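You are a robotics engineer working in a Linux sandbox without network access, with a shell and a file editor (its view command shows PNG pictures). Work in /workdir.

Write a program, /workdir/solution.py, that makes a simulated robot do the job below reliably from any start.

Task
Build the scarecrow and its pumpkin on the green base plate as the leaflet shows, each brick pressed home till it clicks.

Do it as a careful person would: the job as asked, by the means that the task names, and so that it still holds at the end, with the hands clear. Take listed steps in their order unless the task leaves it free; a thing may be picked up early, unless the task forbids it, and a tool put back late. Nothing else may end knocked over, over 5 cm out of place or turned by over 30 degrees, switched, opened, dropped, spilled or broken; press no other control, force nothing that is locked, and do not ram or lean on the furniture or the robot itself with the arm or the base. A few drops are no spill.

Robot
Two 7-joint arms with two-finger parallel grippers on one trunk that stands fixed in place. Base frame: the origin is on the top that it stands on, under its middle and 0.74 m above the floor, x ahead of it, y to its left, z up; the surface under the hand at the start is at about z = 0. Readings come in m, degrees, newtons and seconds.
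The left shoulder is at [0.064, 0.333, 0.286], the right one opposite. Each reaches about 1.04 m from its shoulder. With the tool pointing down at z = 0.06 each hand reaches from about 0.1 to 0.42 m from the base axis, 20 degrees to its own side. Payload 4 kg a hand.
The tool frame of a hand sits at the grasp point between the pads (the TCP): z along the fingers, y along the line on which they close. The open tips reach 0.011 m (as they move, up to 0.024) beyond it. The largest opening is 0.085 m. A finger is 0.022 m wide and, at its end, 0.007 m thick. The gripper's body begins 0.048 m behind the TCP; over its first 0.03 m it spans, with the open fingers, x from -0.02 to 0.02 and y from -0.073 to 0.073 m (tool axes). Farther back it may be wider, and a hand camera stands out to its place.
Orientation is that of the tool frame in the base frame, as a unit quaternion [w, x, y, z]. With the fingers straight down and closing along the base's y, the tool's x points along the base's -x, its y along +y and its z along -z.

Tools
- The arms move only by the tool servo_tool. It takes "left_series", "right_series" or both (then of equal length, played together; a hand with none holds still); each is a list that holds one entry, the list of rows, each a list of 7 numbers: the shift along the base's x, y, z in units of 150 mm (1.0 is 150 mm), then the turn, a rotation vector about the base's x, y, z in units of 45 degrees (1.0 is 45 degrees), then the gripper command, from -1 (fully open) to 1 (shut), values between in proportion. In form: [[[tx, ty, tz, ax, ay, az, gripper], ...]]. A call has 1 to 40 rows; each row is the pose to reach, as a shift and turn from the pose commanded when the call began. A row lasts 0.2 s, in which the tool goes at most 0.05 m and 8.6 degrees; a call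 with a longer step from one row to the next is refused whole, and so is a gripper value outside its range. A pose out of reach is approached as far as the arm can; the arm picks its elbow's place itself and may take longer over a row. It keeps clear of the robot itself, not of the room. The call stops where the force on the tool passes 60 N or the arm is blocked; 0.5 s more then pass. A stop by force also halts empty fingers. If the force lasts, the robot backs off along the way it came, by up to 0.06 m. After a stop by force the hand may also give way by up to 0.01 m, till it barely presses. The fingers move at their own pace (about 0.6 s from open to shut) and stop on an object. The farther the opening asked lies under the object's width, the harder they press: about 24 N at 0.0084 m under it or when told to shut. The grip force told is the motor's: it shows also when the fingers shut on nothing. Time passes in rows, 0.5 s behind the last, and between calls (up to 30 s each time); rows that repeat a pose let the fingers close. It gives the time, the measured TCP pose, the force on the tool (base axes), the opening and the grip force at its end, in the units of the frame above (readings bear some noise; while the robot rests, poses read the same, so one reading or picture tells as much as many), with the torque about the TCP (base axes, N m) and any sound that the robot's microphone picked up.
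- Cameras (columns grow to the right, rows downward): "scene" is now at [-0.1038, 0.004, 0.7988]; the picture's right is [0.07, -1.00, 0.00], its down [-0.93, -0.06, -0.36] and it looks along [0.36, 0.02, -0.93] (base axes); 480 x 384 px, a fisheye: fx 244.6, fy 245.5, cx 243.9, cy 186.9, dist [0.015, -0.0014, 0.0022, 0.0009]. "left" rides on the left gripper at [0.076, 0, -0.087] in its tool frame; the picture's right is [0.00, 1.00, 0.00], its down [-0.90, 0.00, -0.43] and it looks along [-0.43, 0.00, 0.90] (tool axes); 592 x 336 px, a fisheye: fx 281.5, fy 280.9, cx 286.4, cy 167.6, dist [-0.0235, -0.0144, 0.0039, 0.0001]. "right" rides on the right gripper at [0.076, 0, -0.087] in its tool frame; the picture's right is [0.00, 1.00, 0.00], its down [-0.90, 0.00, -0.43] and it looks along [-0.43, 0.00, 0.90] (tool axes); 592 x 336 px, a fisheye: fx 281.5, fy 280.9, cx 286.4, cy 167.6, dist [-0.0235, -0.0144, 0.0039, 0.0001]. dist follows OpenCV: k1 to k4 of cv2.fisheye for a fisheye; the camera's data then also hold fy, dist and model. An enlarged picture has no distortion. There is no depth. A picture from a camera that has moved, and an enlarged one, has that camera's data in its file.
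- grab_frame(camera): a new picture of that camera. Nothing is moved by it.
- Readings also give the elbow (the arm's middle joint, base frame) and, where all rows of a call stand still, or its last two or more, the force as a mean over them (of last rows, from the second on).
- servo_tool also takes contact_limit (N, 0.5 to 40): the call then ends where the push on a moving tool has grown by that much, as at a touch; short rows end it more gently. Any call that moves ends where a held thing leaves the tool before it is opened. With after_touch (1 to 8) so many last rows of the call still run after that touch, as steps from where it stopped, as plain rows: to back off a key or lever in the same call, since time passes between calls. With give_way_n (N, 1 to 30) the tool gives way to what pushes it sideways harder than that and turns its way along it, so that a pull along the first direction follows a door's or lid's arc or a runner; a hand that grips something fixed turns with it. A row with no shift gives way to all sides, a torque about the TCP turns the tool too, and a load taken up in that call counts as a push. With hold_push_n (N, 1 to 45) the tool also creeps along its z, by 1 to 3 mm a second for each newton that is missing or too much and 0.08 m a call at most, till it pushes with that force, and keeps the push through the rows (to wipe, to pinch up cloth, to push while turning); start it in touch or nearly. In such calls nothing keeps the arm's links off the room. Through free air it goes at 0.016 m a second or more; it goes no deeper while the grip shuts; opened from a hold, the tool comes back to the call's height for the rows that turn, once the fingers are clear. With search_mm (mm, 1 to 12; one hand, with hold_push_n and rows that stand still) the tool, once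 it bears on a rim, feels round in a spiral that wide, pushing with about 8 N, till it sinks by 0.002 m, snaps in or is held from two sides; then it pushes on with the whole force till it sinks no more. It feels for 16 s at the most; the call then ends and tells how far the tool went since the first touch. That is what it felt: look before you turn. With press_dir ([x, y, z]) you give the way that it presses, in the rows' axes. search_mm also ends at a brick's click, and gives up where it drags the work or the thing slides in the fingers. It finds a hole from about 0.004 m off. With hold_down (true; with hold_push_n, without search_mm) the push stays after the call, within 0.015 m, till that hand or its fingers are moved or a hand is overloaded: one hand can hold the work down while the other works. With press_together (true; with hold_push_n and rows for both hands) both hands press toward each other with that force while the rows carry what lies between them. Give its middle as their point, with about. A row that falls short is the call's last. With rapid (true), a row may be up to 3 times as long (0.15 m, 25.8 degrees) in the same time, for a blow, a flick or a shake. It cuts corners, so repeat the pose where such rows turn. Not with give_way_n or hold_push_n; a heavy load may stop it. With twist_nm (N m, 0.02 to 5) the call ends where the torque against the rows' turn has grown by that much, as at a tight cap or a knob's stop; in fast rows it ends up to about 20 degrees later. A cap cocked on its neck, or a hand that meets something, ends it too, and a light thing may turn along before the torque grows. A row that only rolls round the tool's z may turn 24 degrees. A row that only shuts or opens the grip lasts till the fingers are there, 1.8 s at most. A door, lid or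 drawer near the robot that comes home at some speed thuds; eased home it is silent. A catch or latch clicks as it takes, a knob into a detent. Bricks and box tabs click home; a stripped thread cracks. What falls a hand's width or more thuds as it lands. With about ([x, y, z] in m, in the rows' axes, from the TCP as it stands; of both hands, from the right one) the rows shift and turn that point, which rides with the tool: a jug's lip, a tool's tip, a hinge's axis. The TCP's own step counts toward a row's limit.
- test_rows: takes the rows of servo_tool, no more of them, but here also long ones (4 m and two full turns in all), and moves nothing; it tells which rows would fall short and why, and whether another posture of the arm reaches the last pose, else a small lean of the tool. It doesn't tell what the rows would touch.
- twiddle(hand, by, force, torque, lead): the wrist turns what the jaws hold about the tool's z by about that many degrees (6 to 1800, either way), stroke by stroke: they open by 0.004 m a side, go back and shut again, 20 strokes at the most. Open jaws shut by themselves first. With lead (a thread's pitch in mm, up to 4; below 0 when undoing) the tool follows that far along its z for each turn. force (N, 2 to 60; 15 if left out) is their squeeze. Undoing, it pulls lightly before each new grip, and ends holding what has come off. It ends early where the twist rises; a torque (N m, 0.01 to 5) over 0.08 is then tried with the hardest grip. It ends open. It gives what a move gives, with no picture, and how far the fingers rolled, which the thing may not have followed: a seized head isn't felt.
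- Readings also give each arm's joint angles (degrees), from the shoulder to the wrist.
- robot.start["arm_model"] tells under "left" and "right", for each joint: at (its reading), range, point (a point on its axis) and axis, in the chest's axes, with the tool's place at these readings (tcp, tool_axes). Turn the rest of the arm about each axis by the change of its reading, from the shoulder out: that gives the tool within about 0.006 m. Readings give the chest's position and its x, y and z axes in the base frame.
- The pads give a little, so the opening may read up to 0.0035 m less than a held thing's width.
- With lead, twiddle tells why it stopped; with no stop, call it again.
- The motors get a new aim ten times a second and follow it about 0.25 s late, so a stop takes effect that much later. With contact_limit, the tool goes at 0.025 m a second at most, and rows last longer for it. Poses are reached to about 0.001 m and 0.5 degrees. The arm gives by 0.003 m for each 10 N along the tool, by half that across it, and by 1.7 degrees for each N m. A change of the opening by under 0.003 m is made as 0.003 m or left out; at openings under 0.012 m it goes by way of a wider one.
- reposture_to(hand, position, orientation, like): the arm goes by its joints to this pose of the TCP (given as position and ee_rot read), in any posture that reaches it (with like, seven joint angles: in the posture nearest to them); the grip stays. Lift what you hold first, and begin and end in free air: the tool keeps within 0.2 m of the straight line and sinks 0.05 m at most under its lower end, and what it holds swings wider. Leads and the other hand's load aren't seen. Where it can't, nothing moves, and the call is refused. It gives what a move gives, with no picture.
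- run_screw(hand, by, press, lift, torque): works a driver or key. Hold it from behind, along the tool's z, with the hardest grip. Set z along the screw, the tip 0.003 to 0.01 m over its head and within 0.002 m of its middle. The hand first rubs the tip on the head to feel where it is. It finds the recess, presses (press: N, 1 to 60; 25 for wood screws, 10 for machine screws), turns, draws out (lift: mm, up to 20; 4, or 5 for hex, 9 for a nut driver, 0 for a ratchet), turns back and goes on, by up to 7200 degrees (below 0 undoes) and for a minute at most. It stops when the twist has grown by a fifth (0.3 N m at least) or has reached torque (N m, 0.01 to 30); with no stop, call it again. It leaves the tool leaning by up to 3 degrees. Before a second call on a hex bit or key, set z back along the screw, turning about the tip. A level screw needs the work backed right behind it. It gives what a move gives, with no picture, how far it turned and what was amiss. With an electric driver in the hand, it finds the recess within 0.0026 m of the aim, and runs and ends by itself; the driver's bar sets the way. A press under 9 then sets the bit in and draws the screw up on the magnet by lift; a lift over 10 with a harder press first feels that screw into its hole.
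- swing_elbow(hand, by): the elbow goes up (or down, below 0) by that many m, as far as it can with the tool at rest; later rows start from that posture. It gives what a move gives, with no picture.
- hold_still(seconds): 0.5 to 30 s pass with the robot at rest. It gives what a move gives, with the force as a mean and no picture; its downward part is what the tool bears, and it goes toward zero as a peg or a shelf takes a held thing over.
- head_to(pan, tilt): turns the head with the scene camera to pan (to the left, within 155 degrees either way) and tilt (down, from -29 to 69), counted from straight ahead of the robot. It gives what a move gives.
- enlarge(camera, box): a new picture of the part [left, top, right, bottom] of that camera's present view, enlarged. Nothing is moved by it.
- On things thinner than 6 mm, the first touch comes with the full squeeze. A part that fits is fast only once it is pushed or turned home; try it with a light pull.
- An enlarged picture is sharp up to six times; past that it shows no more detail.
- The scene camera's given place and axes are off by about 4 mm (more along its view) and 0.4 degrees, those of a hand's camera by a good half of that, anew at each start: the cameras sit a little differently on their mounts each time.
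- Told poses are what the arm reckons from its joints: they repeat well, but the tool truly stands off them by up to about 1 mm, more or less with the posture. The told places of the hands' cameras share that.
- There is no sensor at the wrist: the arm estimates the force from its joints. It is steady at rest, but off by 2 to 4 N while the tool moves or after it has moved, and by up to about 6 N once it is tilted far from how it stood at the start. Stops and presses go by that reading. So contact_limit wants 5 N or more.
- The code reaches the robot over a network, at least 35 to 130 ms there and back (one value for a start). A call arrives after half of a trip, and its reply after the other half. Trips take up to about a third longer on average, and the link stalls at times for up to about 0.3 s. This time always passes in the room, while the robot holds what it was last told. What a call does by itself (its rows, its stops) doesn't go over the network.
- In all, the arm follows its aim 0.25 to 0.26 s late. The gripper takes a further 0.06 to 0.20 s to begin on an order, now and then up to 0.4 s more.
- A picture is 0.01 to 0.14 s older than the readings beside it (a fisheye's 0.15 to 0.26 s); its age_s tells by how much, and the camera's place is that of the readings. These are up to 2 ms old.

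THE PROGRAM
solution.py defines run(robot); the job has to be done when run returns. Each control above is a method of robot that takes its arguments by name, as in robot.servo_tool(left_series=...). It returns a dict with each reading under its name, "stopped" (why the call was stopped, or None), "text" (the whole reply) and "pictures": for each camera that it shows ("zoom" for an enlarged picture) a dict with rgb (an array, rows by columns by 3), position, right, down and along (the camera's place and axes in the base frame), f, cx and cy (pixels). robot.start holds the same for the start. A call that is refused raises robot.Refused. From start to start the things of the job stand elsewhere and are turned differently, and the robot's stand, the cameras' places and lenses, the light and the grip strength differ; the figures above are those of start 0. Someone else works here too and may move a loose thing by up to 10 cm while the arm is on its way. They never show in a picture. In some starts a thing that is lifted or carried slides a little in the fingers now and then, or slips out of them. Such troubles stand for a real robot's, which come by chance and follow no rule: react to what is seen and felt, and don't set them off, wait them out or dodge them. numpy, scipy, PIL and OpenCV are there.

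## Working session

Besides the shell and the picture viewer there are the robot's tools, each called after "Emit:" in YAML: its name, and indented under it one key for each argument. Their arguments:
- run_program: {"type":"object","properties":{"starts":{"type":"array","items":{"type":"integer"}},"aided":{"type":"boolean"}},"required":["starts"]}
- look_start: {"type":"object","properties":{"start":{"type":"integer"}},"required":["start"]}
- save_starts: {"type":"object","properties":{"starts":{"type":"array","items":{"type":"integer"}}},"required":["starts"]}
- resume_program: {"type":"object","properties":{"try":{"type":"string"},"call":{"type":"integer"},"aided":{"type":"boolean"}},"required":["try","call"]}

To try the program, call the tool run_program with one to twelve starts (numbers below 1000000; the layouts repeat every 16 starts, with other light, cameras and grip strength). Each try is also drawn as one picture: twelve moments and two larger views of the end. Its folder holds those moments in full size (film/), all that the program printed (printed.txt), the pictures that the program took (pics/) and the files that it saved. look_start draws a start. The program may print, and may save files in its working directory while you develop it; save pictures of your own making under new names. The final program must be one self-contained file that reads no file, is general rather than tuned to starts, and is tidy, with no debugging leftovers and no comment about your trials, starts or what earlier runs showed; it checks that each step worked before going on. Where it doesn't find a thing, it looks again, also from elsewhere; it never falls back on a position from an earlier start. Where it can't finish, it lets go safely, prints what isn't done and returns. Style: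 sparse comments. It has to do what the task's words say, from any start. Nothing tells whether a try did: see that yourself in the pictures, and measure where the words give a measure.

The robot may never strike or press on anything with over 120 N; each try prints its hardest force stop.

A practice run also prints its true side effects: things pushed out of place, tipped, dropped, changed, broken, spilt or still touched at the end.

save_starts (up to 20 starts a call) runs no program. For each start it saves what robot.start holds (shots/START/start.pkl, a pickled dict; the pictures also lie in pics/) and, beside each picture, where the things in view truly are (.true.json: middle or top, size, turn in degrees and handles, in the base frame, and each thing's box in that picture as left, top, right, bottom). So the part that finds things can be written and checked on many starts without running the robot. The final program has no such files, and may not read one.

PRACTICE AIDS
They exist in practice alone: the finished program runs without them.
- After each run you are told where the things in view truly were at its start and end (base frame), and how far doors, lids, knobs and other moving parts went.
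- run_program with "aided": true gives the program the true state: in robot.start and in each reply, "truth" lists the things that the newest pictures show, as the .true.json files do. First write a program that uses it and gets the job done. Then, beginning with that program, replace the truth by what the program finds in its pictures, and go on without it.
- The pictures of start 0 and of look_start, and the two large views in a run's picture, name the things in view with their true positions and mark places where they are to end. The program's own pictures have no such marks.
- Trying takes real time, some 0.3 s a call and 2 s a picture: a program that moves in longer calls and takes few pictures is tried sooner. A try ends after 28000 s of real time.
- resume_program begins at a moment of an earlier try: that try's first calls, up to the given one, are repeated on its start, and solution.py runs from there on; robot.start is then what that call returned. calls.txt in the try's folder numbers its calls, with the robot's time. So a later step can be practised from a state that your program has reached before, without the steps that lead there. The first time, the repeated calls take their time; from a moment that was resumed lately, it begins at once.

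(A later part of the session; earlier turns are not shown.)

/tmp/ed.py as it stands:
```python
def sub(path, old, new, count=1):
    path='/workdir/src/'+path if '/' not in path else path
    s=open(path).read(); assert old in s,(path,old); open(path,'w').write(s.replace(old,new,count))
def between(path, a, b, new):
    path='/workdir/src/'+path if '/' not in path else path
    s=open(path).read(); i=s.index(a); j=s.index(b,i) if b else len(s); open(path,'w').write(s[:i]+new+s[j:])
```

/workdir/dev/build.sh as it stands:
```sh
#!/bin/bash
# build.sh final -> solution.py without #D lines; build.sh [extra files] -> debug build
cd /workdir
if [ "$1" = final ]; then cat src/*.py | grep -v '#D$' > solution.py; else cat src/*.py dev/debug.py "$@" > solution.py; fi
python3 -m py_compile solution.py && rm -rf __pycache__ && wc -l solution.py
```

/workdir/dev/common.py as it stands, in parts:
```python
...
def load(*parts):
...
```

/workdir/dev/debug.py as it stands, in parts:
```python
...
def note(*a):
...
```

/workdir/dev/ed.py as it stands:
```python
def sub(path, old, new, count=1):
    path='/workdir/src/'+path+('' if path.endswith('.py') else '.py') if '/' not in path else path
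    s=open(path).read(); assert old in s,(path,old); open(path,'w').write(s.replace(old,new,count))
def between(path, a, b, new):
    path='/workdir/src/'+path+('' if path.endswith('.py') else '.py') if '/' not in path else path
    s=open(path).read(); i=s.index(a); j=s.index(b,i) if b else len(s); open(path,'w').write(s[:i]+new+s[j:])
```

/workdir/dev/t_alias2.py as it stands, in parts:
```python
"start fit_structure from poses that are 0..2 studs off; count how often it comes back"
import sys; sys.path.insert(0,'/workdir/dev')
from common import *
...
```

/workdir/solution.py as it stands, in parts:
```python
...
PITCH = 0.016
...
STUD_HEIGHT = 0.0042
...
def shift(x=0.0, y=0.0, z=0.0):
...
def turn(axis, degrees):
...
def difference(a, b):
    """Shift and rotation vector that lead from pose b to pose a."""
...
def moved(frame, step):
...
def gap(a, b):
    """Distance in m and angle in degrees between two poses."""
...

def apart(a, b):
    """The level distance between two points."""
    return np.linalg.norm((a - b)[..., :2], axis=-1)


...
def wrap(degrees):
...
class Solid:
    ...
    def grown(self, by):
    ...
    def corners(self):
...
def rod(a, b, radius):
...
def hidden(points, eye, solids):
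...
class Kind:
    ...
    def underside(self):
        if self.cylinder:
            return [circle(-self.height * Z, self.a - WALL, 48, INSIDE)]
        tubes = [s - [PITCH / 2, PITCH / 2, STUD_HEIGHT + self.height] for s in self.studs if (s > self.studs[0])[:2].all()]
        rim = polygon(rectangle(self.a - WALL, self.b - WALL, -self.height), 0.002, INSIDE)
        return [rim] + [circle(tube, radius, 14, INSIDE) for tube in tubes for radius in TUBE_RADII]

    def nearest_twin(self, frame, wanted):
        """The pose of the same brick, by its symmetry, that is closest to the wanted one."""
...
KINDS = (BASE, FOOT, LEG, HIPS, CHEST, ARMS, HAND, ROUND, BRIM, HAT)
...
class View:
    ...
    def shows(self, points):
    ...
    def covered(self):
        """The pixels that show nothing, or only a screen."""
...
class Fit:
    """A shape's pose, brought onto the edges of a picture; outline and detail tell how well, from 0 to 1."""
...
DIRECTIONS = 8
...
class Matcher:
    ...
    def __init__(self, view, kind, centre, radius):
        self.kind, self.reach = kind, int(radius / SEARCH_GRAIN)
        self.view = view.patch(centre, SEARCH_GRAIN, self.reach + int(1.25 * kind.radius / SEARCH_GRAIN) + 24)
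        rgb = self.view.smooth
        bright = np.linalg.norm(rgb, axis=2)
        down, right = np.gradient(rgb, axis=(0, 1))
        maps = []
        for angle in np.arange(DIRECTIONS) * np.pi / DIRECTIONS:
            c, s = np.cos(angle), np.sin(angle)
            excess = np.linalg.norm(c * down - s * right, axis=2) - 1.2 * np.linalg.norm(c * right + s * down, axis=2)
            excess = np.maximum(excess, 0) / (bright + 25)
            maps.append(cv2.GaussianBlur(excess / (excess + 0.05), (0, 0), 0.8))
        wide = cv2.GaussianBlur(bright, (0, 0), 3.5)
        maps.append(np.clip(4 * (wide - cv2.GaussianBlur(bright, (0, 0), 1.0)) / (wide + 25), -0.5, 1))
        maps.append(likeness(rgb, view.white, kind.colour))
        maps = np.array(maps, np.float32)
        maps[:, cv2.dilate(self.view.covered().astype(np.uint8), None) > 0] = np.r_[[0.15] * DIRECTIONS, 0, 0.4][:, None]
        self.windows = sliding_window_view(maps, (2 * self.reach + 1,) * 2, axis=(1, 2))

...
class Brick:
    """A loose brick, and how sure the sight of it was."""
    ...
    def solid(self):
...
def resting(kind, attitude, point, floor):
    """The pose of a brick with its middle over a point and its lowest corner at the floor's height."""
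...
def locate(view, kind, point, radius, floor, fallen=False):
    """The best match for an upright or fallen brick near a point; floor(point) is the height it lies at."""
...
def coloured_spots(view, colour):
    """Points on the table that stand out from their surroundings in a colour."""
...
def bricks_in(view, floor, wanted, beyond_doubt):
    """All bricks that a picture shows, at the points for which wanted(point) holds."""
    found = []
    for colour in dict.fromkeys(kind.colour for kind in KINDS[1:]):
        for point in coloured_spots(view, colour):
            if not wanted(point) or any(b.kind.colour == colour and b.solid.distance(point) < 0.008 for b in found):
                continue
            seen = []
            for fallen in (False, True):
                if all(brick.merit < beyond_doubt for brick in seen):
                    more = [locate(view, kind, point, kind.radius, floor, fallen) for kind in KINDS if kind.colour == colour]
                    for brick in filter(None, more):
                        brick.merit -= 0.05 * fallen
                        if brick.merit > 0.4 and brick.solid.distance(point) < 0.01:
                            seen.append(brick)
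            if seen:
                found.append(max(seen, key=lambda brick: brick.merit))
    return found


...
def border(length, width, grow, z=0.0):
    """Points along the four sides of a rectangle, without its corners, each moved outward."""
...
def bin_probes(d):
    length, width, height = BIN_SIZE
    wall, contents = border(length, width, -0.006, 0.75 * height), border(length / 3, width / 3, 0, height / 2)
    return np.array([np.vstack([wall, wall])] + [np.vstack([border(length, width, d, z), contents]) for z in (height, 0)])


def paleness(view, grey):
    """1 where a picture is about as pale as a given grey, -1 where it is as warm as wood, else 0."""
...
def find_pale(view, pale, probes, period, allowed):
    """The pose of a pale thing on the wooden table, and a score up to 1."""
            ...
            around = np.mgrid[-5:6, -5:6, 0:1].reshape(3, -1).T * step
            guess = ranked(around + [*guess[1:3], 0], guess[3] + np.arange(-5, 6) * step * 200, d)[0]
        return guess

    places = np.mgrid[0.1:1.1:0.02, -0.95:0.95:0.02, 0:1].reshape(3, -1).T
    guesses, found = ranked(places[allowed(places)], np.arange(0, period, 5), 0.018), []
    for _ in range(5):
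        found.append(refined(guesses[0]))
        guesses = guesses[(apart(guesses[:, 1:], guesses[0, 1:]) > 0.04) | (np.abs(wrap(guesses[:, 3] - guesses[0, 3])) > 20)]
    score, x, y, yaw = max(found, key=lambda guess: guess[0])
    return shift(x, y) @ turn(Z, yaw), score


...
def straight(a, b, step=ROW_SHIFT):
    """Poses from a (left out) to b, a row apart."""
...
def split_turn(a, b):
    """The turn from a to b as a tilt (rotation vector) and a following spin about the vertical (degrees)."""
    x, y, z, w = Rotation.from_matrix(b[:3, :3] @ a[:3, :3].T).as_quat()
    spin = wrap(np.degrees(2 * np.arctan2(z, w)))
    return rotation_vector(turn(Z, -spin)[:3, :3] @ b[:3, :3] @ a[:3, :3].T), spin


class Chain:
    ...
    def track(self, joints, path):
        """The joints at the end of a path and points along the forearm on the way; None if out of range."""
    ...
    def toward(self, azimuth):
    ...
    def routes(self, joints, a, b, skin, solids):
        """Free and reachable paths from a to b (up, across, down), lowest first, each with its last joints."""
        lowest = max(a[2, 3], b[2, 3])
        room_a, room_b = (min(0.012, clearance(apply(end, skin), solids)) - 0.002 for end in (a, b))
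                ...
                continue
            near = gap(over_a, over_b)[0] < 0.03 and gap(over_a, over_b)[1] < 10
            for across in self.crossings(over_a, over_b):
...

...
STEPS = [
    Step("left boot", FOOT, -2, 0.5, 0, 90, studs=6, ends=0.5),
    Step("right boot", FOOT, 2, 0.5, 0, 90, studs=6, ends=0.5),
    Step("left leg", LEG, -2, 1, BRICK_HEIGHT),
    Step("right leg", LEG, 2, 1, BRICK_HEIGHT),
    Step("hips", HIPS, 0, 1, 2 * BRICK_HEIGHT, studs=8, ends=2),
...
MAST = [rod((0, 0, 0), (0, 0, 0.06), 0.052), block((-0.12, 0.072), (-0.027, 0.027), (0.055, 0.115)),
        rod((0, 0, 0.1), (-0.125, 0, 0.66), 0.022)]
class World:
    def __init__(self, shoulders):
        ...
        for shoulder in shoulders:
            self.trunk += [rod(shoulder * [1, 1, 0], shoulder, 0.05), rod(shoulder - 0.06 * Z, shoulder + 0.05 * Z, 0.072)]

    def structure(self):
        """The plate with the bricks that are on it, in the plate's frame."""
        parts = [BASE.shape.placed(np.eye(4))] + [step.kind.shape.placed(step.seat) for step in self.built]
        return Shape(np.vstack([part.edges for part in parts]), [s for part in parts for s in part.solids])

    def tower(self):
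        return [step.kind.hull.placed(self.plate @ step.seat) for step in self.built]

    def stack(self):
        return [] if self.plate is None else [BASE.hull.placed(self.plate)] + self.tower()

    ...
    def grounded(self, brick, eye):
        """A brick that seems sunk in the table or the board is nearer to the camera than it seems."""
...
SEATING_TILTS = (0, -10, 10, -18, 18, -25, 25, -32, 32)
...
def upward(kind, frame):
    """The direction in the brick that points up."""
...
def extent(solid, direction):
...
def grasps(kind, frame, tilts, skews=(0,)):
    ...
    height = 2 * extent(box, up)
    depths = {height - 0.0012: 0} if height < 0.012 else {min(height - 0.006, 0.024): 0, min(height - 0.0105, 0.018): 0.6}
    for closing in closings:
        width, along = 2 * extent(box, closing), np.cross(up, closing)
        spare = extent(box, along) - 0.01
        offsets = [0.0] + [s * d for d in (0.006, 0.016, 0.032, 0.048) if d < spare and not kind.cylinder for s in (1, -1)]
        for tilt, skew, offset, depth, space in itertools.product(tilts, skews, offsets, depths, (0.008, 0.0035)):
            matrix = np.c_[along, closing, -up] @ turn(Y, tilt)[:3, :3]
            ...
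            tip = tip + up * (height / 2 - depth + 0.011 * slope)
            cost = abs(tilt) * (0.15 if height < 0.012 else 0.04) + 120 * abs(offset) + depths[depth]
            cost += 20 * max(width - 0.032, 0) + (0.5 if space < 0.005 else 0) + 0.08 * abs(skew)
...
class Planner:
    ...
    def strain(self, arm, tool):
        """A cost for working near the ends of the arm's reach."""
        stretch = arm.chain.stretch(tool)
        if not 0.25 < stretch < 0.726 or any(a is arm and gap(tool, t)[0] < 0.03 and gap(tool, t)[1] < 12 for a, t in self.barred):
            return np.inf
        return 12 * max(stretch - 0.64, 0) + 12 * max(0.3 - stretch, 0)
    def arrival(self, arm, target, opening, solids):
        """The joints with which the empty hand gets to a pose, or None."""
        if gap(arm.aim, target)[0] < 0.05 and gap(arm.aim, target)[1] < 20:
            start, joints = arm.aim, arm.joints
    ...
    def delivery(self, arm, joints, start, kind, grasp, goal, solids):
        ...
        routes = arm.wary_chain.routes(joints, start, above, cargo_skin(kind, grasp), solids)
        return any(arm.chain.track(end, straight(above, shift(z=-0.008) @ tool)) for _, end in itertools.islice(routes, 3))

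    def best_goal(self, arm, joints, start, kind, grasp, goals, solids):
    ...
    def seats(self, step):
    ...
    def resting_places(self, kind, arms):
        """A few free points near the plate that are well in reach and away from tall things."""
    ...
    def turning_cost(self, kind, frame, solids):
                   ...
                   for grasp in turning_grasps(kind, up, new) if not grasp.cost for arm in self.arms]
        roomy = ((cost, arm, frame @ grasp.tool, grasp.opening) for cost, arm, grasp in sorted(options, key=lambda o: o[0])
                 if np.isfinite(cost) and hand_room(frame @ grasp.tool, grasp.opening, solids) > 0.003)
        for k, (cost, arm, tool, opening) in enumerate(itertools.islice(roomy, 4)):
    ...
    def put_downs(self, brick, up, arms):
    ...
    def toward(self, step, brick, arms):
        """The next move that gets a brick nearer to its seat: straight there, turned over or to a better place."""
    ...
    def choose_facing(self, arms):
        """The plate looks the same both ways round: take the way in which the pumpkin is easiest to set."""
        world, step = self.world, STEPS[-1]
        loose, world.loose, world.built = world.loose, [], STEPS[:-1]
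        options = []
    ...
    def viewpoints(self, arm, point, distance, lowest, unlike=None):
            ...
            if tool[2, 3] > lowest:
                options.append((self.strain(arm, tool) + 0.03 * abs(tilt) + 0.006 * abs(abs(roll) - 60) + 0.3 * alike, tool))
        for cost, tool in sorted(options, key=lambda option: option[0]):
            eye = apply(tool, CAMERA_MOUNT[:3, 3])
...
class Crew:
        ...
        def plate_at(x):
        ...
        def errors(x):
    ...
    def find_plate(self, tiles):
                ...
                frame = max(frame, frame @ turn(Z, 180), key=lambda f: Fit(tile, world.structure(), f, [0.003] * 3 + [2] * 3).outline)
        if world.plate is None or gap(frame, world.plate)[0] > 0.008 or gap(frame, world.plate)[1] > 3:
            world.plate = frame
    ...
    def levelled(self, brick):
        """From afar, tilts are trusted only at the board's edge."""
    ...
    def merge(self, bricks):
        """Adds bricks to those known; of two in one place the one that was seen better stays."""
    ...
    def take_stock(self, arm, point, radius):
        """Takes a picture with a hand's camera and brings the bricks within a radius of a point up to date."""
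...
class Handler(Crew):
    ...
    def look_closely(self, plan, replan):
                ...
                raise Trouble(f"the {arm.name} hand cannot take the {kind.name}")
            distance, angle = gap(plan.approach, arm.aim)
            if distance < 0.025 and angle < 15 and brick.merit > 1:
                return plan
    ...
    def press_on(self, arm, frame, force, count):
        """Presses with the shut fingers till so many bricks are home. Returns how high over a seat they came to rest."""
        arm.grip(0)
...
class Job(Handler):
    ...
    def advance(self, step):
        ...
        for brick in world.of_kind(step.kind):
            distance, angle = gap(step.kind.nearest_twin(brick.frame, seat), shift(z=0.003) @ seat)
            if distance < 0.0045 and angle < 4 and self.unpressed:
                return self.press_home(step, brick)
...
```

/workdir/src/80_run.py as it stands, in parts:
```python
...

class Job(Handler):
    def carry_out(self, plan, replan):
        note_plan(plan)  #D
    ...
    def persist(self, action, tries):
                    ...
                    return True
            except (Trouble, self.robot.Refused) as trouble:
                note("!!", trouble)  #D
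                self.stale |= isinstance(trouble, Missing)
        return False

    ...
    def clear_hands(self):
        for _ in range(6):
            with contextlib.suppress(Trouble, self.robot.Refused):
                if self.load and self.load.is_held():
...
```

```bash
cd /workdir; cat > /tmp/e.py <<'E'
import sys; sys.path.insert(0,'/workdir/dev')
from ed import *
sub('10_base','''        tubes = [s - [PITCH / 2, PITCH / 2, STUD_HEIGHT + self.height] for s in self.studs if (s > self.studs[0])[:2].all()]
''','''        inner = self.studs[(self.studs > self.studs[0])[:, :2].all(1)]
        tubes = inner - [PITCH / 2, PITCH / 2, STUD_HEIGHT + self.height]
''')
sub('25_finding','''        maps[:, cv2.dilate(self.view.covered().astype(np.uint8), None) > 0] = np.r_[[0.15] * DIRECTIONS, 0, 0.4][:, None]
''','''        covered = cv2.dilate(self.view.covered().astype(np.uint8), None) > 0
        maps[:, covered] = np.r_[[0.15] * DIRECTIONS, 0, 0.4][:, None]
''')
sub('25_finding','''        for point in coloured_spots(view, colour):
''','''        kinds = [kind for kind in KINDS if kind.colour == colour]
        for point in coloured_spots(view, colour):
''')
sub('25_finding','''                    more = [locate(view, kind, point, kind.radius, floor, fallen) for kind in KINDS if kind.colour == colour]
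                    for brick in filter(None, more):
''','''                    for brick in filter(None, [locate(view, k, point, k.radius, floor, fallen) for k in kinds]):
''')
sub('27_things','''    return np.array([np.vstack([wall, wall])] + [np.vstack([border(length, width, d, z), contents]) for z in (height, 0)])
''','''    beside = [np.vstack([border(length, width, d, z), contents]) for z in (height, 0)]
    return np.array([np.vstack([wall, wall])] + beside)
''')
sub('27_things','''        guesses = guesses[(apart(guesses[:, 1:], guesses[0, 1:]) > 0.04) | (np.abs(wrap(guesses[:, 3] - guesses[0, 3])) > 20)]
''','''        turned = np.abs(wrap(guesses[:, 3] - guesses[0, 3])) > 20
        guesses = guesses[turned | (apart(guesses[:, 1:], guesses[0, 1:]) > 0.04)]
''')
sub('30_motion','''    x, y, z, w = Rotation.from_matrix(b[:3, :3] @ a[:3, :3].T).as_quat()
''','''    z, w = Rotation.from_matrix(b[:3, :3] @ a[:3, :3].T).as_quat()[2:]
''')
sub('40_world','''            self.trunk += [rod(shoulder * [1, 1, 0], shoulder, 0.05), rod(shoulder - 0.06 * Z, shoulder + 0.05 * Z, 0.072)]
''','''            self.trunk += [rod(shoulder * [1, 1, 0], shoulder, 0.05),
                           rod(shoulder - 0.06 * Z, shoulder + 0.05 * Z, 0.072)]

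    @contextlib.contextmanager
    def supposing(self, plate, built, loose):
        real = self.plate, self.built, self.loose
        self.plate, self.built, self.loose = plate, built, loose
        try:
            yield
        finally:
            self.plate, self.built, self.loose = real
''')
sub('50_planning','''    depths = {height - 0.0012: 0} if height < 0.012 else {min(height - 0.006, 0.024): 0, min(height - 0.0105, 0.018): 0.6}
''','''    thin = height < 0.012
    depths = {height - 0.0012: 0} if thin else {min(height - 0.006, 0.024): 0, min(height - 0.0105, 0.018): 0.6}
''')
sub('50_planning','''(0.15 if height < 0.012 else 0.04)''','''(0.15 if thin else 0.04)''')
sub('50_planning','''        spare = extent(box, along) - 0.01
        offsets = [0.0] + [s * d for d in (0.006, 0.016, 0.032, 0.048) if d < spare and not kind.cylinder for s in (1, -1)]
''','''        spare = 0 if kind.cylinder else extent(box, along) - 0.01
        offsets = [0.0] + [s * d for d in (0.006, 0.016, 0.032, 0.048) if d < spare for s in (1, -1)]
''')
sub('50_planning','''        if not 0.25 < stretch < 0.726 or any(a is arm and gap(tool, t)[0] < 0.03 and gap(tool, t)[1] < 12 for a, t in self.barred):
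''','''        if not 0.25 < stretch < 0.726 or any(a is arm and within(tool, t, 0.03, 12) for a, t in self.barred):
''')
sub('10_base','''def apart(a, b):''','''def within(a, b, distance, angle):
    """Whether two poses are less than a distance and an angle apart."""
    return bool(np.less(gap(a, b), (distance, angle)).all())


def apart(a, b):''')
sub('50_planning','''        if gap(arm.aim, target)[0] < 0.05 and gap(arm.aim, target)[1] < 20:''','''        if within(arm.aim, target, 0.05, 20):''')
sub('60_crew','''gap(arm.aim, target)[0] < 0.05 and gap(arm.aim, target)[1] < 20:''','''within(arm.aim, target, 0.05, 20):''')
sub('30_motion','''gap(over_a, over_b)[0] < 0.03 and gap(over_a, over_b)[1] < 10''','''within(over_a, over_b, 0.03, 10)''')
sub('60_crew','''gap(frame, world.plate)[0] > 0.008 or gap(frame, world.plate)[1] > 3:''','''not within(frame, world.plate, 0.008, 3):''')
sub('70_job','''            distance, angle = gap(plan.approach, arm.aim)
            if distance < 0.025 and angle < 15 and brick.merit > 1:''','''            if within(plan.approach, arm.aim, 0.025, 15) and brick.merit > 1:''')
sub('80_run','''            distance, angle = gap(step.kind.nearest_twin(brick.frame, seat), shift(z=0.003) @ seat)
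            if distance < 0.0045 and angle < 4 and self.unpressed:''','''            if self.unpressed and within(step.kind.nearest_twin(brick.frame, seat), shift(z=0.003) @ seat, 0.0045, 4):''')
sub('50_planning','''        return any(arm.chain.track(end, straight(above, shift(z=-0.008) @ tool)) for _, end in itertools.islice(routes, 3))
''','''        down = straight(above, shift(z=-0.008) @ tool)
        return any(arm.chain.track(end, down) for _, end in itertools.islice(routes, 3))
''')
sub('50_planning','''        roomy = ((cost, arm, frame @ grasp.tool, grasp.opening) for cost, arm, grasp in sorted(options, key=lambda o: o[0])
''','''        options.sort(key=lambda option: option[0])
        roomy = ((cost, arm, frame @ grasp.tool, grasp.opening) for cost, arm, grasp in options
''')
sub('50_planning','''                options.append((self.strain(arm, tool) + 0.03 * abs(tilt) + 0.006 * abs(abs(roll) - 60) + 0.3 * alike, tool))
''','''                cost = self.strain(arm, tool) + 0.03 * abs(tilt) + 0.006 * abs(abs(roll) - 60) + 0.3 * alike
                options.append((cost, tool))
''')
between('50_planning','''        world, step = self.world, STEPS[-1]
''','''        note('facing\'''','''        world, step = self.world, STEPS[-1]

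        def cost(plate):
            with world.supposing(plate, STEPS[:-1], []):
                point = self.resting_places(step.kind, arms)[0]
                stand_in = Brick(step.kind, resting(step.kind, np.eye(4), point, point[2]))
                plan = self.plan(stand_in, arms, grasps(step.kind, stand_in.frame, SEATING_TILTS), self.seats(step))
            return plan.cost if plan else np.inf

        world.plate = min(world.plate, world.plate @ turn(Z, 180), key=cost)
''')
sub('50_planning','''        note('facing', [round(o[0], 1) for o in options])  #D
''','')
between('50_planning','''        built, loose = world.built, world.loose
''','''        return plan is None or plan.cost > 2.4''','''        last = max(k for k, step in enumerate(STEPS) if step.kind is brick.kind)
        with world.supposing(world.plate, STEPS[:last], [brick]):
            plan = self.toward(STEPS[last], brick, arms)
''')
between('60_crew','''        def errors(x):''','''        start = np.r_''','''        def errors(x):
            spread = np.array([4e-4, 4e-4, 4e-4, 0.004, 0.004, 0.003]) * (1 if flat else [1, 1, 1, 20, 20, 1])
            mount = moved(np.eye(4), x[:6])
            misses = np.ravel([difference(camera @ mount @ plate, plate_at(x)) / spread for camera, plate in seen])
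            return np.r_[misses, x[:3] / [0.003, 0.003, 0.005], x[3:6] / 0.005, x[8] / (1e-4 if flat else 0.003)]

''')
sub('60_crew','''[solid.grown(0.009) for solid in MAST] + [solid.grown(-0.25 * solid.half.min()) for solid in arms]''','''[s.grown(0.009) for s in MAST] + [s.grown(-0.25 * s.half.min()) for s in arms]''')
sub('60_crew','''        out_of_sight = [b for b in world.loose if hidden(b.solid.corners(), tiles[0].eye, tiles[0].screens).mean() > 0.3]
        world.loose = []
        self.merge([world.grounded(self.levelled(brick), tiles[0].eye) for brick in found] + out_of_sight)
''','''        eye, screens = tiles[0].eye, tiles[0].screens
        out_of_sight = [b for b in world.loose if hidden(b.solid.corners(), eye, screens).mean() > 0.3]
        world.loose = []
        self.merge([world.grounded(self.levelled(brick), eye) for brick in found] + out_of_sight)
''')
sub('60_crew','''            frame, score = find_pale(view, paleness(view, grey), probes, period, lambda p: apart(p, rough[:3, 3]) < 0.07)
''','''            frame, score = find_pale(view, paleness(view, grey), probes, period,
                                     lambda places: apart(places, rough[:3, 3]) < 0.07)
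''')
sub('60_crew','''                frame = max(frame, frame @ turn(Z, 180), key=lambda f: Fit(tile, world.structure(), f, [0.003] * 3 + [2] * 3).outline)
''','''                shape, slack = world.structure(), [0.003] * 3 + [2] * 3
                frame = max(frame, frame @ turn(Z, 180), key=lambda f: Fit(tile, shape, f, slack).outline)
''')
sub('60_crew','''            if brick.merit > 0.57 and (view.shows(brick.solid.corners()).mean() > 0.7 or apart(brick.middle, point) < 0.02):
''','''            in_view = view.shows(brick.solid.corners()).mean() > 0.7 or apart(brick.middle, point) < 0.02
            if in_view and brick.merit > 0.57:
''')
sub('60_crew','''                found = self.take_stock(arm, point, 0.15)
                note("search", point * 1e3, [b.kind.name for b in found])  #D
''','''                self.take_stock(arm, point, 0.15)
                note("search", point * 1e3, [b.kind.name for b in self.world.loose if apart(b.middle, point) < .15])  #D
''')
sub('70_job','''"""Presses with the shut fingers till so many bricks are home. Returns how high over a seat they came to rest."""''','''"""Presses with the shut fingers till so many bricks are home. Returns how high over a seat they stopped."""''')
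sub('80_run','''            choices += [planner.put_downs(brick, upward(load.kind, frame), [arm]) for frame in (load.goal.frame, brick.frame)]
''','''            choices += [planner.put_downs(brick, upward(load.kind, f), [arm]) for f in (load.goal.frame, brick.frame)]
''')
E
python3 /tmp/e.py; dev/build.sh final;  awk 'length>120{print FILENAME":"FNR": "length": "$0}' solution.py; grep -n "^ *#" solution.py; cat dev/debug.py | head -90
```

```text
2426 solution.py
44:# ---------------------------------------------------------------- poses
123:# ---------------------------------------------------------------- shapes
307:# ---------------------------------------------------------------- the hand
367:# ---------------------------------------------------------------- pictures
519:# ---------------------------------------------------------------- finding bricks
521:# Bounds of log(red / green), log(green / blue) and log(brightness), against the grey of the board.
727:# ---------------------------------------------------------------- finding the board, the leaflet and the bin
741:# Probes: points that look pale, and for each two more of which at least one looks warm.
797:# ---------------------------------------------------------------- the arms
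1121:# ---------------------------------------------------------------- the table and what is on it
1273:# ---------------------------------------------------------------- choosing grasps
1605:# ---------------------------------------------------------------- getting about and looking round
1735:            # The studs repeat, so a fit can be one stud off.
1990:# ---------------------------------------------------------------- handling bricks
2152:            # It stands on the studs: their known height tells how far the picture erred along the line of sight.
2264:# ---------------------------------------------------------------- the job


import time as _time
_S={'n':0,'t':0,'t0':_time.time()}
import pickle as _pickle
def _bare(r):
    r=dict(r); r['pictures']={k:{a:b for a,b in p.items() if a!='rgb'} for k,p in (r.get('pictures') or {}).items()}; return r
def _log(x,mode='ab'):
    with open('calls.pkl',mode) as f: _pickle.dump(x,f)
class spy:
    def __init__(s,r): _S['spied']=1; s._r=r; _log(('start',None,_bare(r.start)),'wb')
    def __getattr__(s,k):
        v=getattr(s._r,k)
        if k in('start','Refused'): return v
        def f(**kw):
            _S['n']+=1
            try: r=v(**kw)
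            except Exception as e:
                _log((k,None,str(e))); raise
            _S['t']=r.get('time',_S['t']); _log((k,kw if k!='test_rows' else None,_bare(r))); return r
        return f
def _f(x):
    if isinstance(x,(float,np.floating)): return '%.2f'%x
    if isinstance(x,np.ndarray): return '['+' '.join(('%.2f' if abs(v)<10 else '%.0f')%v for v in x.ravel())+']'
    return str(x)
def note(*a):
    line=' '.join(['#%d %.0fs'%(_S['n'],_S['t']),*map(_f,a)])
    if 'spied' in _S:
        with open('log.txt','a') as f: f.write(line+'\n')
        if a[0]=='!!': print(line[:110])
    elif a[0]!='facing': print(line)
def note_reply(arm,options):
    extra=[l[:150] for l in arm.reply['text'].split('\n') if l.strip() and 'joints allow' not in l and not l.startswith(('stops so far','time','left_','right_','chest','head'))]
    if [e for e in extra if e!='heard: click']: note('    >','F',np.array(arm.reading('wrist_force')),'z',arm.tool[2,3]*1e3,'w',arm.width*1e3,extra)
def note_plan(p): note('plan',p.arm.name,p.brick.kind.name,p.brick.middle*1e3,'->',p.goal.step.name if p.goal.step else p.goal.frame[:3,3]*1e3,'cost',p.cost,'tilt',180-lean(p.tool),'w',round(p.grasp.opening*1e3))
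def note_stock(w):
    note('plate',w.plate[:3,3]*1e3,heading(w.plate))
    note(len(w.loose),'; '.join('%s %d,%d %.0f %.2f'%(b.kind.name.replace(' brick',''),*b.middle[:2]*1e3,lean(b.frame),b.merit) for b in w.loose))
def _d(a,b):
    m=inverse(b)@a; return np.r_[m[:3,3]*1e3,np.degrees(rotation_vector(m))]
def note_held(load,view,fit,n):
    _S['held']='slid %s n%d sup %s'%(_f(np.round(np.array(gap(inverse(view.tool)@fit.frame,load.held))*[1e3,1],1)),n,_f(np.array([fit.outline,fit.detail])))
    if not load.goal.step: note('  held',_S['held'])
def note_sight(w,load,seat,view,st):
    b=shift(z=-load.kind.height)
    d=difference(view.tool@load.held@b,st.frame@seat@b); R=view.tool[:3,:3]; x=unit(R[:,0]*[1,1,0]); M=np.array([x,np.cross(Z,x),Z])
    note('  sight miss',np.round(np.r_[M@d[:3]*1e3,np.degrees(M@d[3:])],1),_S['held'],'plate',np.round(np.array(gap(st.frame,w.plate))*[1e3,1],1),np.array([st.outline,st.detail]))
def note_curve(c,clicks):
    if len(c)<2: return
    p0=c[0][0]; note('  press',' '.join('%.1f:%.0f'%((p0-p)[2]*1e3,f[2]) for p,f in c),'| side',c[-1][1][:2],'moved',(c[-1][0]-p0)[:2]*1e3,'CLICK'*clicks)
def note_run(*a): pass
```

```bash
cd /workdir; cat > /tmp/e.py <<'E'
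import sys; sys.path.insert(0,'/workdir/dev')
from ed import *
sub('80_run','''class Job(Handler):
''','''BLANKS = ValueError, IndexError, cv2.error  # from a picture or a plan with nothing in it


class Job(Handler):
''')
sub('80_run','''            except (Trouble, self.robot.Refused) as trouble:
                note("!!", trouble)  #D
                self.stale |= isinstance(trouble, Missing)
''','''            except (Trouble, self.robot.Refused, *BLANKS) as trouble:
                note("!!", trouble if isinstance(trouble, (Trouble, self.robot.Refused)) else "BUG " + repr(trouble))  #D
                if not isinstance(trouble, (Trouble, self.robot.Refused)): note(__import__("traceback").format_exc())  #D
                self.stale |= isinstance(trouble, (Missing, *BLANKS))
''')
sub('80_run','''contextlib.suppress(Trouble, self.robot.Refused):''','''contextlib.suppress(Trouble, self.robot.Refused, *BLANKS):''')
E
python3 /tmp/e.py; dev/build.sh
```

```text
2507 solution.py
```

Emit:
run_program:
  starts: [157,158,159,160,165,167,171,172]

```text
start 157: the program ran to its end; ended at 783 s after 503 calls; force stops 0; side effects: none; picture: runs/048_start157/film.png
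truly, at the start (base frame, m): green base plate middle [0.475, -0.003, 0.014], turned -121.0 degrees; brown two-by-three brick middle [0.625, -0.218, 0.012], turned -174.0 degrees; brown two-by-three brick middle [0.699, -0.22, 0.012], turned -42.0 degrees; blue two-by-two brick middle [0.27, 0.04, 0.021], turned 52.0 degrees; blue two-by-two brick middle [0.247, 0.11, 0.012], turned 39.0 degrees; blue two-by-six brick middle [0.121, -0.02, 0.017], turned -51.0 degrees; red two-by-four brick middle [0.675, -0.078, 0.021], turned 11.0 degrees; red two-by-eight brick middle [0.298, -0.04, 0.021], turned -180.0 degrees; yellow two-by-two brick middle [0.599, -0.05, 0.021], turned -133.0 degrees; yellow two-by-two brick middle [0.185, -0.256, 0.012], turned -48.0 degrees; orange round brick middle [0.12, -0.133, 0.012], turned -128.0 degrees; black two-by-four building plate middle [0.718, 0.077, 0.014], turned 179.0 degrees; black two-by-two brick middle [0.83, -0.119, 0.012], turned -114.0 degrees; orange round brick middle [0.218, -0.19, 0.012], turned -157.0 degrees; scarecrow leaflet middle [0.426, 0.289, 0.133], turned 1.0 degrees; brick play board middle [0.48, -0.025, 0.005], turned 0.0 degrees
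truly, at the end (base frame, m): green base plate middle [0.473, -0.003, 0.014], turned -120.0 degrees; brown two-by-three brick middle [0.496, 0.021, 0.027], turned 150.0 degrees; brown two-by-three brick middle [0.464, -0.035, 0.027], turned -30.0 degrees; blue two-by-two brick middle [0.503, 0.017, 0.046], turned 60.0 degrees; blue two-by-two brick middle [0.471, -0.039, 0.046], turned 60.0 degrees; blue two-by-six brick middle [0.487, -0.011, 0.066], turned -120.0 degrees; red two-by-four brick middle [0.487, -0.011, 0.085], turned 60.0 degrees; red two-by-eight brick middle [0.487, -0.011, 0.104], turned -120.0 degrees; yellow two-by-two brick middle [0.511, 0.031, 0.123], turned -120.0 degrees; yellow two-by-two brick middle [0.463, -0.052, 0.123], turned -30.0 degrees; black two-by-four building plate middle [0.487, -0.011, 0.136], turned -120.0 degrees; black two-by-two brick middle [0.487, -0.011, 0.149], turned -120.0 degrees; orange round brick middle [0.446, 0.013, 0.027], turned -30.0 degrees

start 158: the program ran to its end; ended at 762 s after 498 calls; force stops 0; side effects: none; picture: runs/048_start158/film.png
truly, at the start (base frame, m): green base plate middle [0.369, 0.129, 0.014], turned -8.0 degrees; brown two-by-three brick middle [0.187, -0.129, 0.012], turned 158.0 degrees; brown two-by-three brick middle [0.124, -0.009, 0.012], turned 53.0 degrees; blue two-by-two brick middle [0.361, 0.373, 0.021], turned -131.0 degrees; blue two-by-two brick middle [0.455, 0.504, 0.012], turned -5.0 degrees; blue two-by-six brick middle [0.387, 0.477, 0.021], turned 96.0 degrees; red two-by-four brick middle [0.435, -0.03, 0.02], turned 8.0 degrees; red two-by-eight brick middle [0.31, 0.352, 0.021], turned 90.0 degrees; yellow two-by-two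 brick middle [0.401, 0.242, 0.021], turned 123.0 degrees; yellow two-by-two brick middle [0.186, 0.407, 0.012], turned 80.0 degrees; orange round brick middle [0.217, 0.498, 0.016], turned 40.0 degrees; black two-by-four building plate middle [0.328, -0.151, 0.014], turned 31.0 degrees; black two-by-two brick middle [0.26, -0.036, 0.021], turned -170.0 degrees; orange round brick middle [0.207, 0.318, 0.016], turned 133.0 degrees; scarecrow leaflet middle [0.594, 0.04, 0.133], turned -88.0 degrees; brick play board middle [0.325, 0.17, 0.005], turned -90.0 degrees
truly, at the end (base frame, m): green base plate middle [0.369, 0.128, 0.014], turned -6.0 degrees; brown two-by-three brick middle [0.338, 0.139, 0.027], turned 84.0 degrees; brown two-by-three brick middle [0.402, 0.132, 0.027], turned 84.0 degrees; blue two-by-two brick middle [0.403, 0.14, 0.046], turned -96.0 degrees; blue two-by-two brick middle [0.339, 0.147, 0.046], turned -6.0 degrees; blue two-by-six brick middle [0.371, 0.144, 0.066], turned 174.0 degrees; red two-by-four brick middle [0.371, 0.144, 0.085], turned -6.0 degrees; red two-by-eight brick middle [0.371, 0.144, 0.104], turned 174.0 degrees; yellow two-by-two brick middle [0.323, 0.149, 0.123], turned 84.0 degrees; yellow two-by-two brick middle [0.418, 0.139, 0.123], turned 84.0 degrees; orange round brick middle [0.365, 0.096, 0.027], turned -96.0 degrees; black two-by-four building plate middle [0.371, 0.144, 0.136], turned -6.0 degrees; black two-by-two brick middle [0.371, 0.144, 0.149], turned 174.0 degrees; orange round brick middle [0.371, 0.144, 0.123], turned 174.0 degrees

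start 159: the program ran to its end; ended at 675 s after 444 calls; force stops 0; side effects: none; picture: runs/048_start159/film.png
truly, at the start (base frame, m): green base plate middle [0.332, -0.232, 0.014], turned 122.0 degrees; brown two-by-three brick middle [0.126, -0.459, 0.012], turned 112.0 degrees; brown two-by-three brick middle [0.244, -0.374, 0.021], turned 91.0 degrees; blue two-by-two brick middle [0.443, 0.11, 0.012], turned 47.0 degrees; blue two-by-two brick middle [0.455, -0.02, 0.012], turned -84.0 degrees; blue two-by-six brick middle [0.358, 0.082, 0.021], turned -46.0 degrees; red two-by-four brick middle [0.426, -0.44, 0.021], turned -112.0 degrees; red two-by-eight brick middle [0.31, -0.048, 0.021], turned 90.0 degrees; yellow two-by-two brick middle [0.32, -0.348, 0.021], turned 43.0 degrees; yellow two-by-two brick middle [0.224, 0.128, 0.012], turned 158.0 degrees; orange round brick middle [0.147, -0.081, 0.012], turned -134.0 degrees; black two-by-four building plate middle [0.309, -0.419, 0.014], turned -131.0 degrees; black two-by-two brick middle [0.223, -0.499, 0.021], turned -87.0 degrees; orange round brick middle [0.238, -0.003, 0.021], turned 141.0 degrees; scarecrow leaflet middle [0.61, -0.214, 0.133], turned -88.0 degrees; orange t-shirt middle [0.317, -0.742, 0.033], its own corners (two of the hem, then the upper outer ends) [[0.262, -0.773, 0.006], [0.273, -0.707, 0.006], [0.298, -0.658, 0.008], [0.344, -0.766, 0.005]], the middle of its top edge [0.317, -0.68, 0.031], 21% lying open
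truly, at the end (base frame, m): green base plate middle [0.332, -0.232, 0.014], turned 122.0 degrees; brown two-by-three brick middle [0.308, -0.209, 0.027], turned -148.0 degrees; brown two-by-three brick middle [0.342, -0.263, 0.027], turned 32.0 degrees; blue two-by-two brick middle [0.336, -0.268, 0.046], turned 32.0 degrees; blue two-by-two brick middle [0.301, -0.214, 0.046], turned -58.0 degrees; blue two-by-six brick middle [0.319, -0.241, 0.066], turned -58.0 degrees; red two-by-four brick middle [0.319, -0.241, 0.085], turned -58.0 degrees; red two-by-eight brick middle [0.319, -0.24, 0.104], turned 122.0 degrees; yellow two-by-two brick middle [0.293, -0.2, 0.123], turned 32.0 degrees; yellow two-by-two brick middle [0.344, -0.281, 0.123], turned 122.0 degrees; orange round brick middle [0.359, -0.215, 0.027], turned -147.0 degrees; black two-by-four building plate middle [0.319, -0.24, 0.136], turned -58.0 degrees; black two-by-two brick middle [0.318, -0.24, 0.149], turned -58.0 degrees; orange round brick middle [0.319, -0.24, 0.123], turned 122.0 degrees
#93 181s !! the fingers missed the brown 2x3 brick

start 160: the program ran to its end; ended at 864 s after 545 calls; force stops 0; side effects: none; picture: runs/048_start160/film.png
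truly, at the start (base frame, m): green base plate middle [0.351, -0.178, 0.014], turned -174.0 degrees; brown two-by-three brick middle [0.233, -0.381, 0.021], turned 104.0 degrees; brown two-by-three brick middle [0.226, -0.291, 0.021], turned -56.0 degrees; blue two-by-two brick middle [0.396, 0.022, 0.021], turned -100.0 degrees; blue two-by-two brick middle [0.384, 0.23, 0.012], turned -83.0 degrees; blue two-by-six brick middle [0.445, 0.142, 0.019], turned -166.0 degrees; red two-by-four brick middle [0.383, -0.345, 0.021], turned -71.0 degrees; red two-by-eight brick middle [0.31, 0.052, 0.021], turned 90.0 degrees; yellow two-by-two brick middle [0.391, -0.082, 0.021], turned -18.0 degrees; yellow two-by-two brick middle [0.055, 0.152, 0.012], turned -172.0 degrees; orange round brick middle [0.168, 0.063, 0.012], turned -134.0 degrees; black two-by-four building plate middle [0.328, -0.451, 0.014], turned -5.0 degrees; black two-by-two brick middle [0.233, -0.484, 0.012], turned 165.0 degrees; orange round brick middle [0.104, 0.071, 0.012], turned 96.0 degrees; orange t-shirt middle [0.317, -0.642, 0.033], its own corners (two of the hem, then the upper outer ends) [[0.262, -0.673, 0.006], [0.273, -0.607, 0.006], [0.298, -0.558, 0.008], [0.344, -0.666, 0.005]], the middle of its top edge [0.317, -0.58, 0.031], 21% lying open; small laundry bin middle [0.305, -0.635, 0.038], turned -90.0 degrees
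truly, at the end (base frame, m): green base plate middle [0.35, -0.177, 0.014], turned -173.0 degrees; brown two-by-three brick middle [0.319, -0.189, 0.027], turned 97.0 degrees; brown two-by-three brick middle [0.382, -0.181, 0.027], turned -83.0 degrees; blue two-by-two brick middle [0.32, -0.196, 0.046], turned -83.0 degrees; blue two-by-two brick middle [0.383, -0.189, 0.046], turned -83.0 degrees; blue two-by-six brick middle [0.351, -0.193, 0.066], turned -173.0 degrees; red two-by-four brick middle [0.351, -0.192, 0.085], turned 7.0 degrees; red two-by-eight brick middle [0.351, -0.192, 0.104], turned 7.0 degrees; yellow two-by-two brick middle [0.399, -0.186, 0.123], turned 7.0 degrees; yellow two-by-two brick middle [0.304, -0.198, 0.123], turned -173.0 degrees; orange round brick middle [0.346, -0.145, 0.027], turned 7.0 degrees; black two-by-four building plate middle [0.351, -0.192, 0.136], turned 7.0 degrees; black two-by-two brick middle [0.351, -0.191, 0.149], turned -173.0 degrees; orange round brick middle [0.351, -0.192, 0.123], turned 97.0 degrees
#265 412s !! the fingers met something at the red 2x8 brick
#273 438s !! the red 2x8 brick is not where it was

start 165: the program ran to its end; ended at 716 s after 484 calls; force stops 0; side effects: none; picture: runs/048_start165/film.png
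truly, at the start (base frame, m): green base plate middle [0.333, -0.207, 0.014], turned 120.0 degrees; brown two-by-three brick middle [0.211, -0.529, 0.019], turned -164.0 degrees; brown two-by-three brick middle [0.087, -0.426, 0.012], turned -38.0 degrees; blue two-by-two brick middle [0.44, 0.0, 0.018], turned -37.0 degrees; blue two-by-two brick middle [0.292, 0.083, 0.021], turned -85.0 degrees; blue two-by-six brick middle [0.385, 0.106, 0.019], turned -14.0 degrees; red two-by-four brick middle [0.311, -0.381, 0.021], turned 87.0 degrees; red two-by-eight brick middle [0.31, -0.048, 0.021], turned 90.0 degrees; yellow two-by-two brick middle [0.465, -0.286, 0.012], turned -16.0 degrees; yellow two-by-two brick middle [0.218, 0.129, 0.012], turned -94.0 degrees; orange round brick middle [0.231, 0.077, 0.021], turned -15.0 degrees; black two-by-four building plate middle [0.365, -0.465, 0.014], turned -79.0 degrees; black two-by-two brick middle [0.213, -0.444, 0.019], turned 58.0 degrees; orange round brick middle [0.133, -0.037, 0.012], turned -43.0 degrees; orange t-shirt middle [0.317, -0.742, 0.033], its own corners (two of the hem, then the upper outer ends) [[0.262, -0.773, 0.006], [0.273, -0.707, 0.006], [0.298, -0.658, 0.008], [0.344, -0.766, 0.005]], the middle of its top edge [0.317, -0.68, 0.031], 21% lying open; small laundry bin middle [0.305, -0.735, 0.038], turned -90.0 degrees
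truly, at the end (base frame, m): green base plate middle [0.331, -0.207, 0.014], turned 121.0 degrees; brown two-by-three brick middle [0.322, -0.176, 0.027], turned -149.0 degrees; brown two-by-three brick middle [0.355, -0.231, 0.027], turned 31.0 degrees; blue two-by-two brick middle [0.361, -0.226, 0.046], turned -59.0 degrees; blue two-by-two brick middle [0.329, -0.171, 0.046], turned -59.0 degrees; blue two-by-six brick middle [0.345, -0.199, 0.066], turned -59.0 degrees; red two-by-four brick middle [0.345, -0.199, 0.085], turned 121.0 degrees; red two-by-eight brick middle [0.345, -0.199, 0.104], turned 121.0 degrees; yellow two-by-two brick middle [0.37, -0.24, 0.123], turned -59.0 degrees; yellow two-by-two brick middle [0.321, -0.158, 0.123], turned -59.0 degrees; orange round brick middle [0.304, -0.223, 0.027], turned -59.0 degrees; black two-by-four building plate middle [0.345, -0.199, 0.136], turned -59.0 degrees; black two-by-two brick middle [0.345, -0.199, 0.149], turned 31.0 degrees; orange round brick middle [0.345, -0.199, 0.123], turned -59.0 degrees

start 167: the program ran to its end; ended at 738 s after 498 calls; force stops 0; side effects: none; picture: runs/048_start167/film.png
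truly, at the start (base frame, m): green base plate middle [0.354, -0.147, 0.014], turned 83.0 degrees; brown two-by-three brick middle [0.116, -0.443, 0.012], turned 102.0 degrees; brown two-by-three brick middle [0.156, -0.294, 0.012], turned -163.0 degrees; blue two-by-two brick middle [0.374, 0.011, 0.021], turned 64.0 degrees; blue two-by-two brick middle [0.46, 0.04, 0.012], turned -2.0 degrees; blue two-by-six brick middle [0.383, 0.226, 0.018], turned 87.0 degrees; red two-by-four brick middle [0.313, -0.331, 0.021], turned -94.0 degrees; red two-by-eight brick middle [0.31, 0.052, 0.021], turned 90.0 degrees; yellow two-by-two brick middle [0.448, -0.07, 0.017], turned -140.0 degrees; yellow two-by-two brick middle [0.092, 0.167, 0.012], turned 131.0 degrees; orange round brick middle [0.126, 0.031, 0.012], turned -13.0 degrees; black two-by-four building plate middle [0.391, -0.375, 0.014], turned -91.0 degrees; black two-by-two brick middle [0.26, -0.311, 0.021], turned -159.0 degrees; orange round brick middle [0.206, 0.052, 0.016], turned -86.0 degrees; scarecrow leaflet middle [0.603, -0.088, 0.133], turned -92.0 degrees; orange t-shirt middle [0.317, -0.642, 0.033], its own corners (two of the hem, then the upper outer ends) [[0.262, -0.673, 0.006], [0.273, -0.607, 0.006], [0.298, -0.558, 0.008], [0.344, -0.666, 0.005]], the middle of its top edge [0.317, -0.58, 0.031], 21% lying open
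truly, at the end (base frame, m): green base plate middle [0.353, -0.147, 0.014], turned 84.0 degrees; brown two-by-three brick middle [0.349, -0.115, 0.027], turned 174.0 degrees; brown two-by-three brick middle [0.342, -0.178, 0.027], turned 174.0 degrees; blue two-by-two brick middle [0.341, -0.114, 0.046], turned 84.0 degrees; blue two-by-two brick middle [0.334, -0.177, 0.046], turned -6.0 degrees; blue two-by-six brick middle [0.337, -0.146, 0.066], turned 84.0 degrees; red two-by-four brick middle [0.337, -0.146, 0.085], turned -96.0 degrees; red two-by-eight brick middle [0.337, -0.146, 0.104], turned 84.0 degrees; yellow two-by-two brick middle [0.342, -0.098, 0.123], turned -96.0 degrees; yellow two-by-two brick middle [0.332, -0.193, 0.123], turned 174.0 degrees; orange round brick middle [0.385, -0.151, 0.027], turned -6.0 degrees; black two-by-four building plate middle [0.337, -0.146, 0.136], turned -96.0 degrees; black two-by-two brick middle [0.337, -0.146, 0.149], turned 174.0 degrees; orange round brick middle [0.337, -0.146, 0.123], turned -96.0 degrees

start 171: the program ran to its end; ended at 825 s after 497 calls; force stops 0; side effects: none; picture: runs/048_start171/film.png
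truly, at the start (base frame, m): green base plate middle [0.314, -0.255, 0.014], turned -48.0 degrees; brown two-by-three brick middle [0.114, -0.406, 0.012], turned 177.0 degrees; brown two-by-three brick middle [0.262, -0.448, 0.021], turned 180.0 degrees; blue two-by-two brick middle [0.31, 0.073, 0.021], turned -32.0 degrees; blue two-by-two brick middle [0.411, 0.13, 0.012], turned 3.0 degrees; blue two-by-six brick middle [0.411, 0.027, 0.021], turned -107.0 degrees; red two-by-four brick middle [0.412, -0.439, 0.021], turned 115.0 degrees; red two-by-eight brick middle [0.31, -0.048, 0.021], turned 90.0 degrees; yellow two-by-two brick middle [0.46, -0.245, 0.012], turned -123.0 degrees; yellow two-by-two brick middle [0.165, 0.036, 0.012], turned -86.0 degrees; orange round brick middle [0.226, -0.032, 0.021], turned 24.0 degrees; black two-by-four building plate middle [0.314, -0.529, 0.014], turned -62.0 degrees; black two-by-two brick middle [0.186, -0.571, 0.012], turned 136.0 degrees; orange round brick middle [0.109, -0.048, 0.012], turned 144.0 degrees; scarecrow leaflet middle [0.612, -0.199, 0.133], turned -91.0 degrees; orange t-shirt middle [0.317, -0.742, 0.033], its own corners (two of the hem, then the upper outer ends) [[0.262, -0.773, 0.006], [0.273, -0.707, 0.006], [0.298, -0.658, 0.008], [0.345, -0.766, 0.005]], the middle of its top edge [0.317, -0.68, 0.031], 21% lying open
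truly, at the end (base frame, m): green base plate middle [0.313, -0.254, 0.014], turned -46.0 degrees; brown two-by-three brick middle [0.285, -0.236, 0.027], turned -136.0 degrees; brown two-by-three brick middle [0.329, -0.283, 0.027], turned -136.0 degrees; blue two-by-two brick middle [0.279, -0.242, 0.046], turned -46.0 degrees; blue two-by-two brick middle [0.323, -0.288, 0.046], turned 44.0 degrees; blue two-by-six brick middle [0.301, -0.265, 0.066], turned -46.0 degrees; red two-by-four brick middle [0.301, -0.265, 0.085], turned 134.0 degrees; red two-by-eight brick middle [0.301, -0.265, 0.104], turned 133.0 degrees; yellow two-by-two brick middle [0.334, -0.3, 0.123], turned -137.0 degrees; yellow two-by-two brick middle [0.268, -0.23, 0.123], turned -47.0 degrees; orange round brick middle [0.301, -0.265, 0.123], turned 43.0 degrees; black two-by-four building plate middle [0.301, -0.265, 0.136], turned -47.0 degrees; black two-by-two brick middle [0.301, -0.265, 0.149], turned 134.0 degrees; orange round brick middle [0.336, -0.232, 0.027], turned -136.0 degrees
#150 291s !! the fingers missed the blue 2x2 brick

start 172: the program ran to its end; ended at 708 s after 455 calls; force stops 0; side effects: none; picture: runs/048_start172/film.png
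truly, at the start (base frame, m): green base plate middle [0.327, -0.212, 0.014], turned 104.0 degrees; brown two-by-three brick middle [0.104, -0.445, 0.012], turned 96.0 degrees; brown two-by-three brick middle [0.262, -0.413, 0.021], turned -82.0 degrees; blue two-by-two brick middle [0.387, -0.026, 0.021], turned -175.0 degrees; blue two-by-two brick middle [0.462, 0.074, 0.012], turned -7.0 degrees; blue two-by-six brick middle [0.358, 0.063, 0.021], turned 1.0 degrees; red two-by-four brick middle [0.391, -0.408, 0.021], turned 68.0 degrees; red two-by-eight brick middle [0.31, -0.048, 0.021], turned 90.0 degrees; yellow two-by-two brick middle [0.448, -0.215, 0.017], turned -134.0 degrees; yellow two-by-two brick middle [0.19, 0.053, 0.012], turned -170.0 degrees; orange round brick middle [0.192, -0.073, 0.012], turned 120.0 degrees; black two-by-four building plate middle [0.339, -0.559, 0.014], turned 26.0 degrees; black two-by-two brick middle [0.188, -0.415, 0.012], turned 59.0 degrees; orange round brick middle [0.262, 0.115, 0.016], turned 160.0 degrees; scarecrow leaflet middle [0.617, -0.233, 0.133], turned -88.0 degrees; brick play board middle [0.325, -0.23, 0.005], turned -90.0 degrees
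truly, at the end (base frame, m): green base plate middle [0.328, -0.212, 0.014], turned 104.0 degrees; brown two-by-three brick middle [0.312, -0.183, 0.027], turned -166.0 degrees; brown two-by-three brick middle [0.328, -0.245, 0.027], turned 14.0 degrees; blue two-by-two brick middle [0.32, -0.247, 0.046], turned -166.0 degrees; blue two-by-two brick middle [0.304, -0.185, 0.046], turned 14.0 degrees; blue two-by-six brick middle [0.312, -0.216, 0.066], turned -76.0 degrees; red two-by-four brick middle [0.312, -0.216, 0.085], turned 104.0 degrees; red two-by-eight brick middle [0.312, -0.216, 0.104], turned 104.0 degrees; yellow two-by-two brick middle [0.3, -0.169, 0.123], turned -165.0 degrees; yellow two-by-two brick middle [0.324, -0.262, 0.123], turned -166.0 degrees; orange round brick middle [0.312, -0.216, 0.123], turned 104.0 degrees; black two-by-four building plate middle [0.312, -0.216, 0.136], turned 104.0 degrees; black two-by-two brick middle [0.312, -0.216, 0.149], turned 105.0 degrees; orange round brick middle [0.359, -0.204, 0.027], turned -166.0 degrees
```

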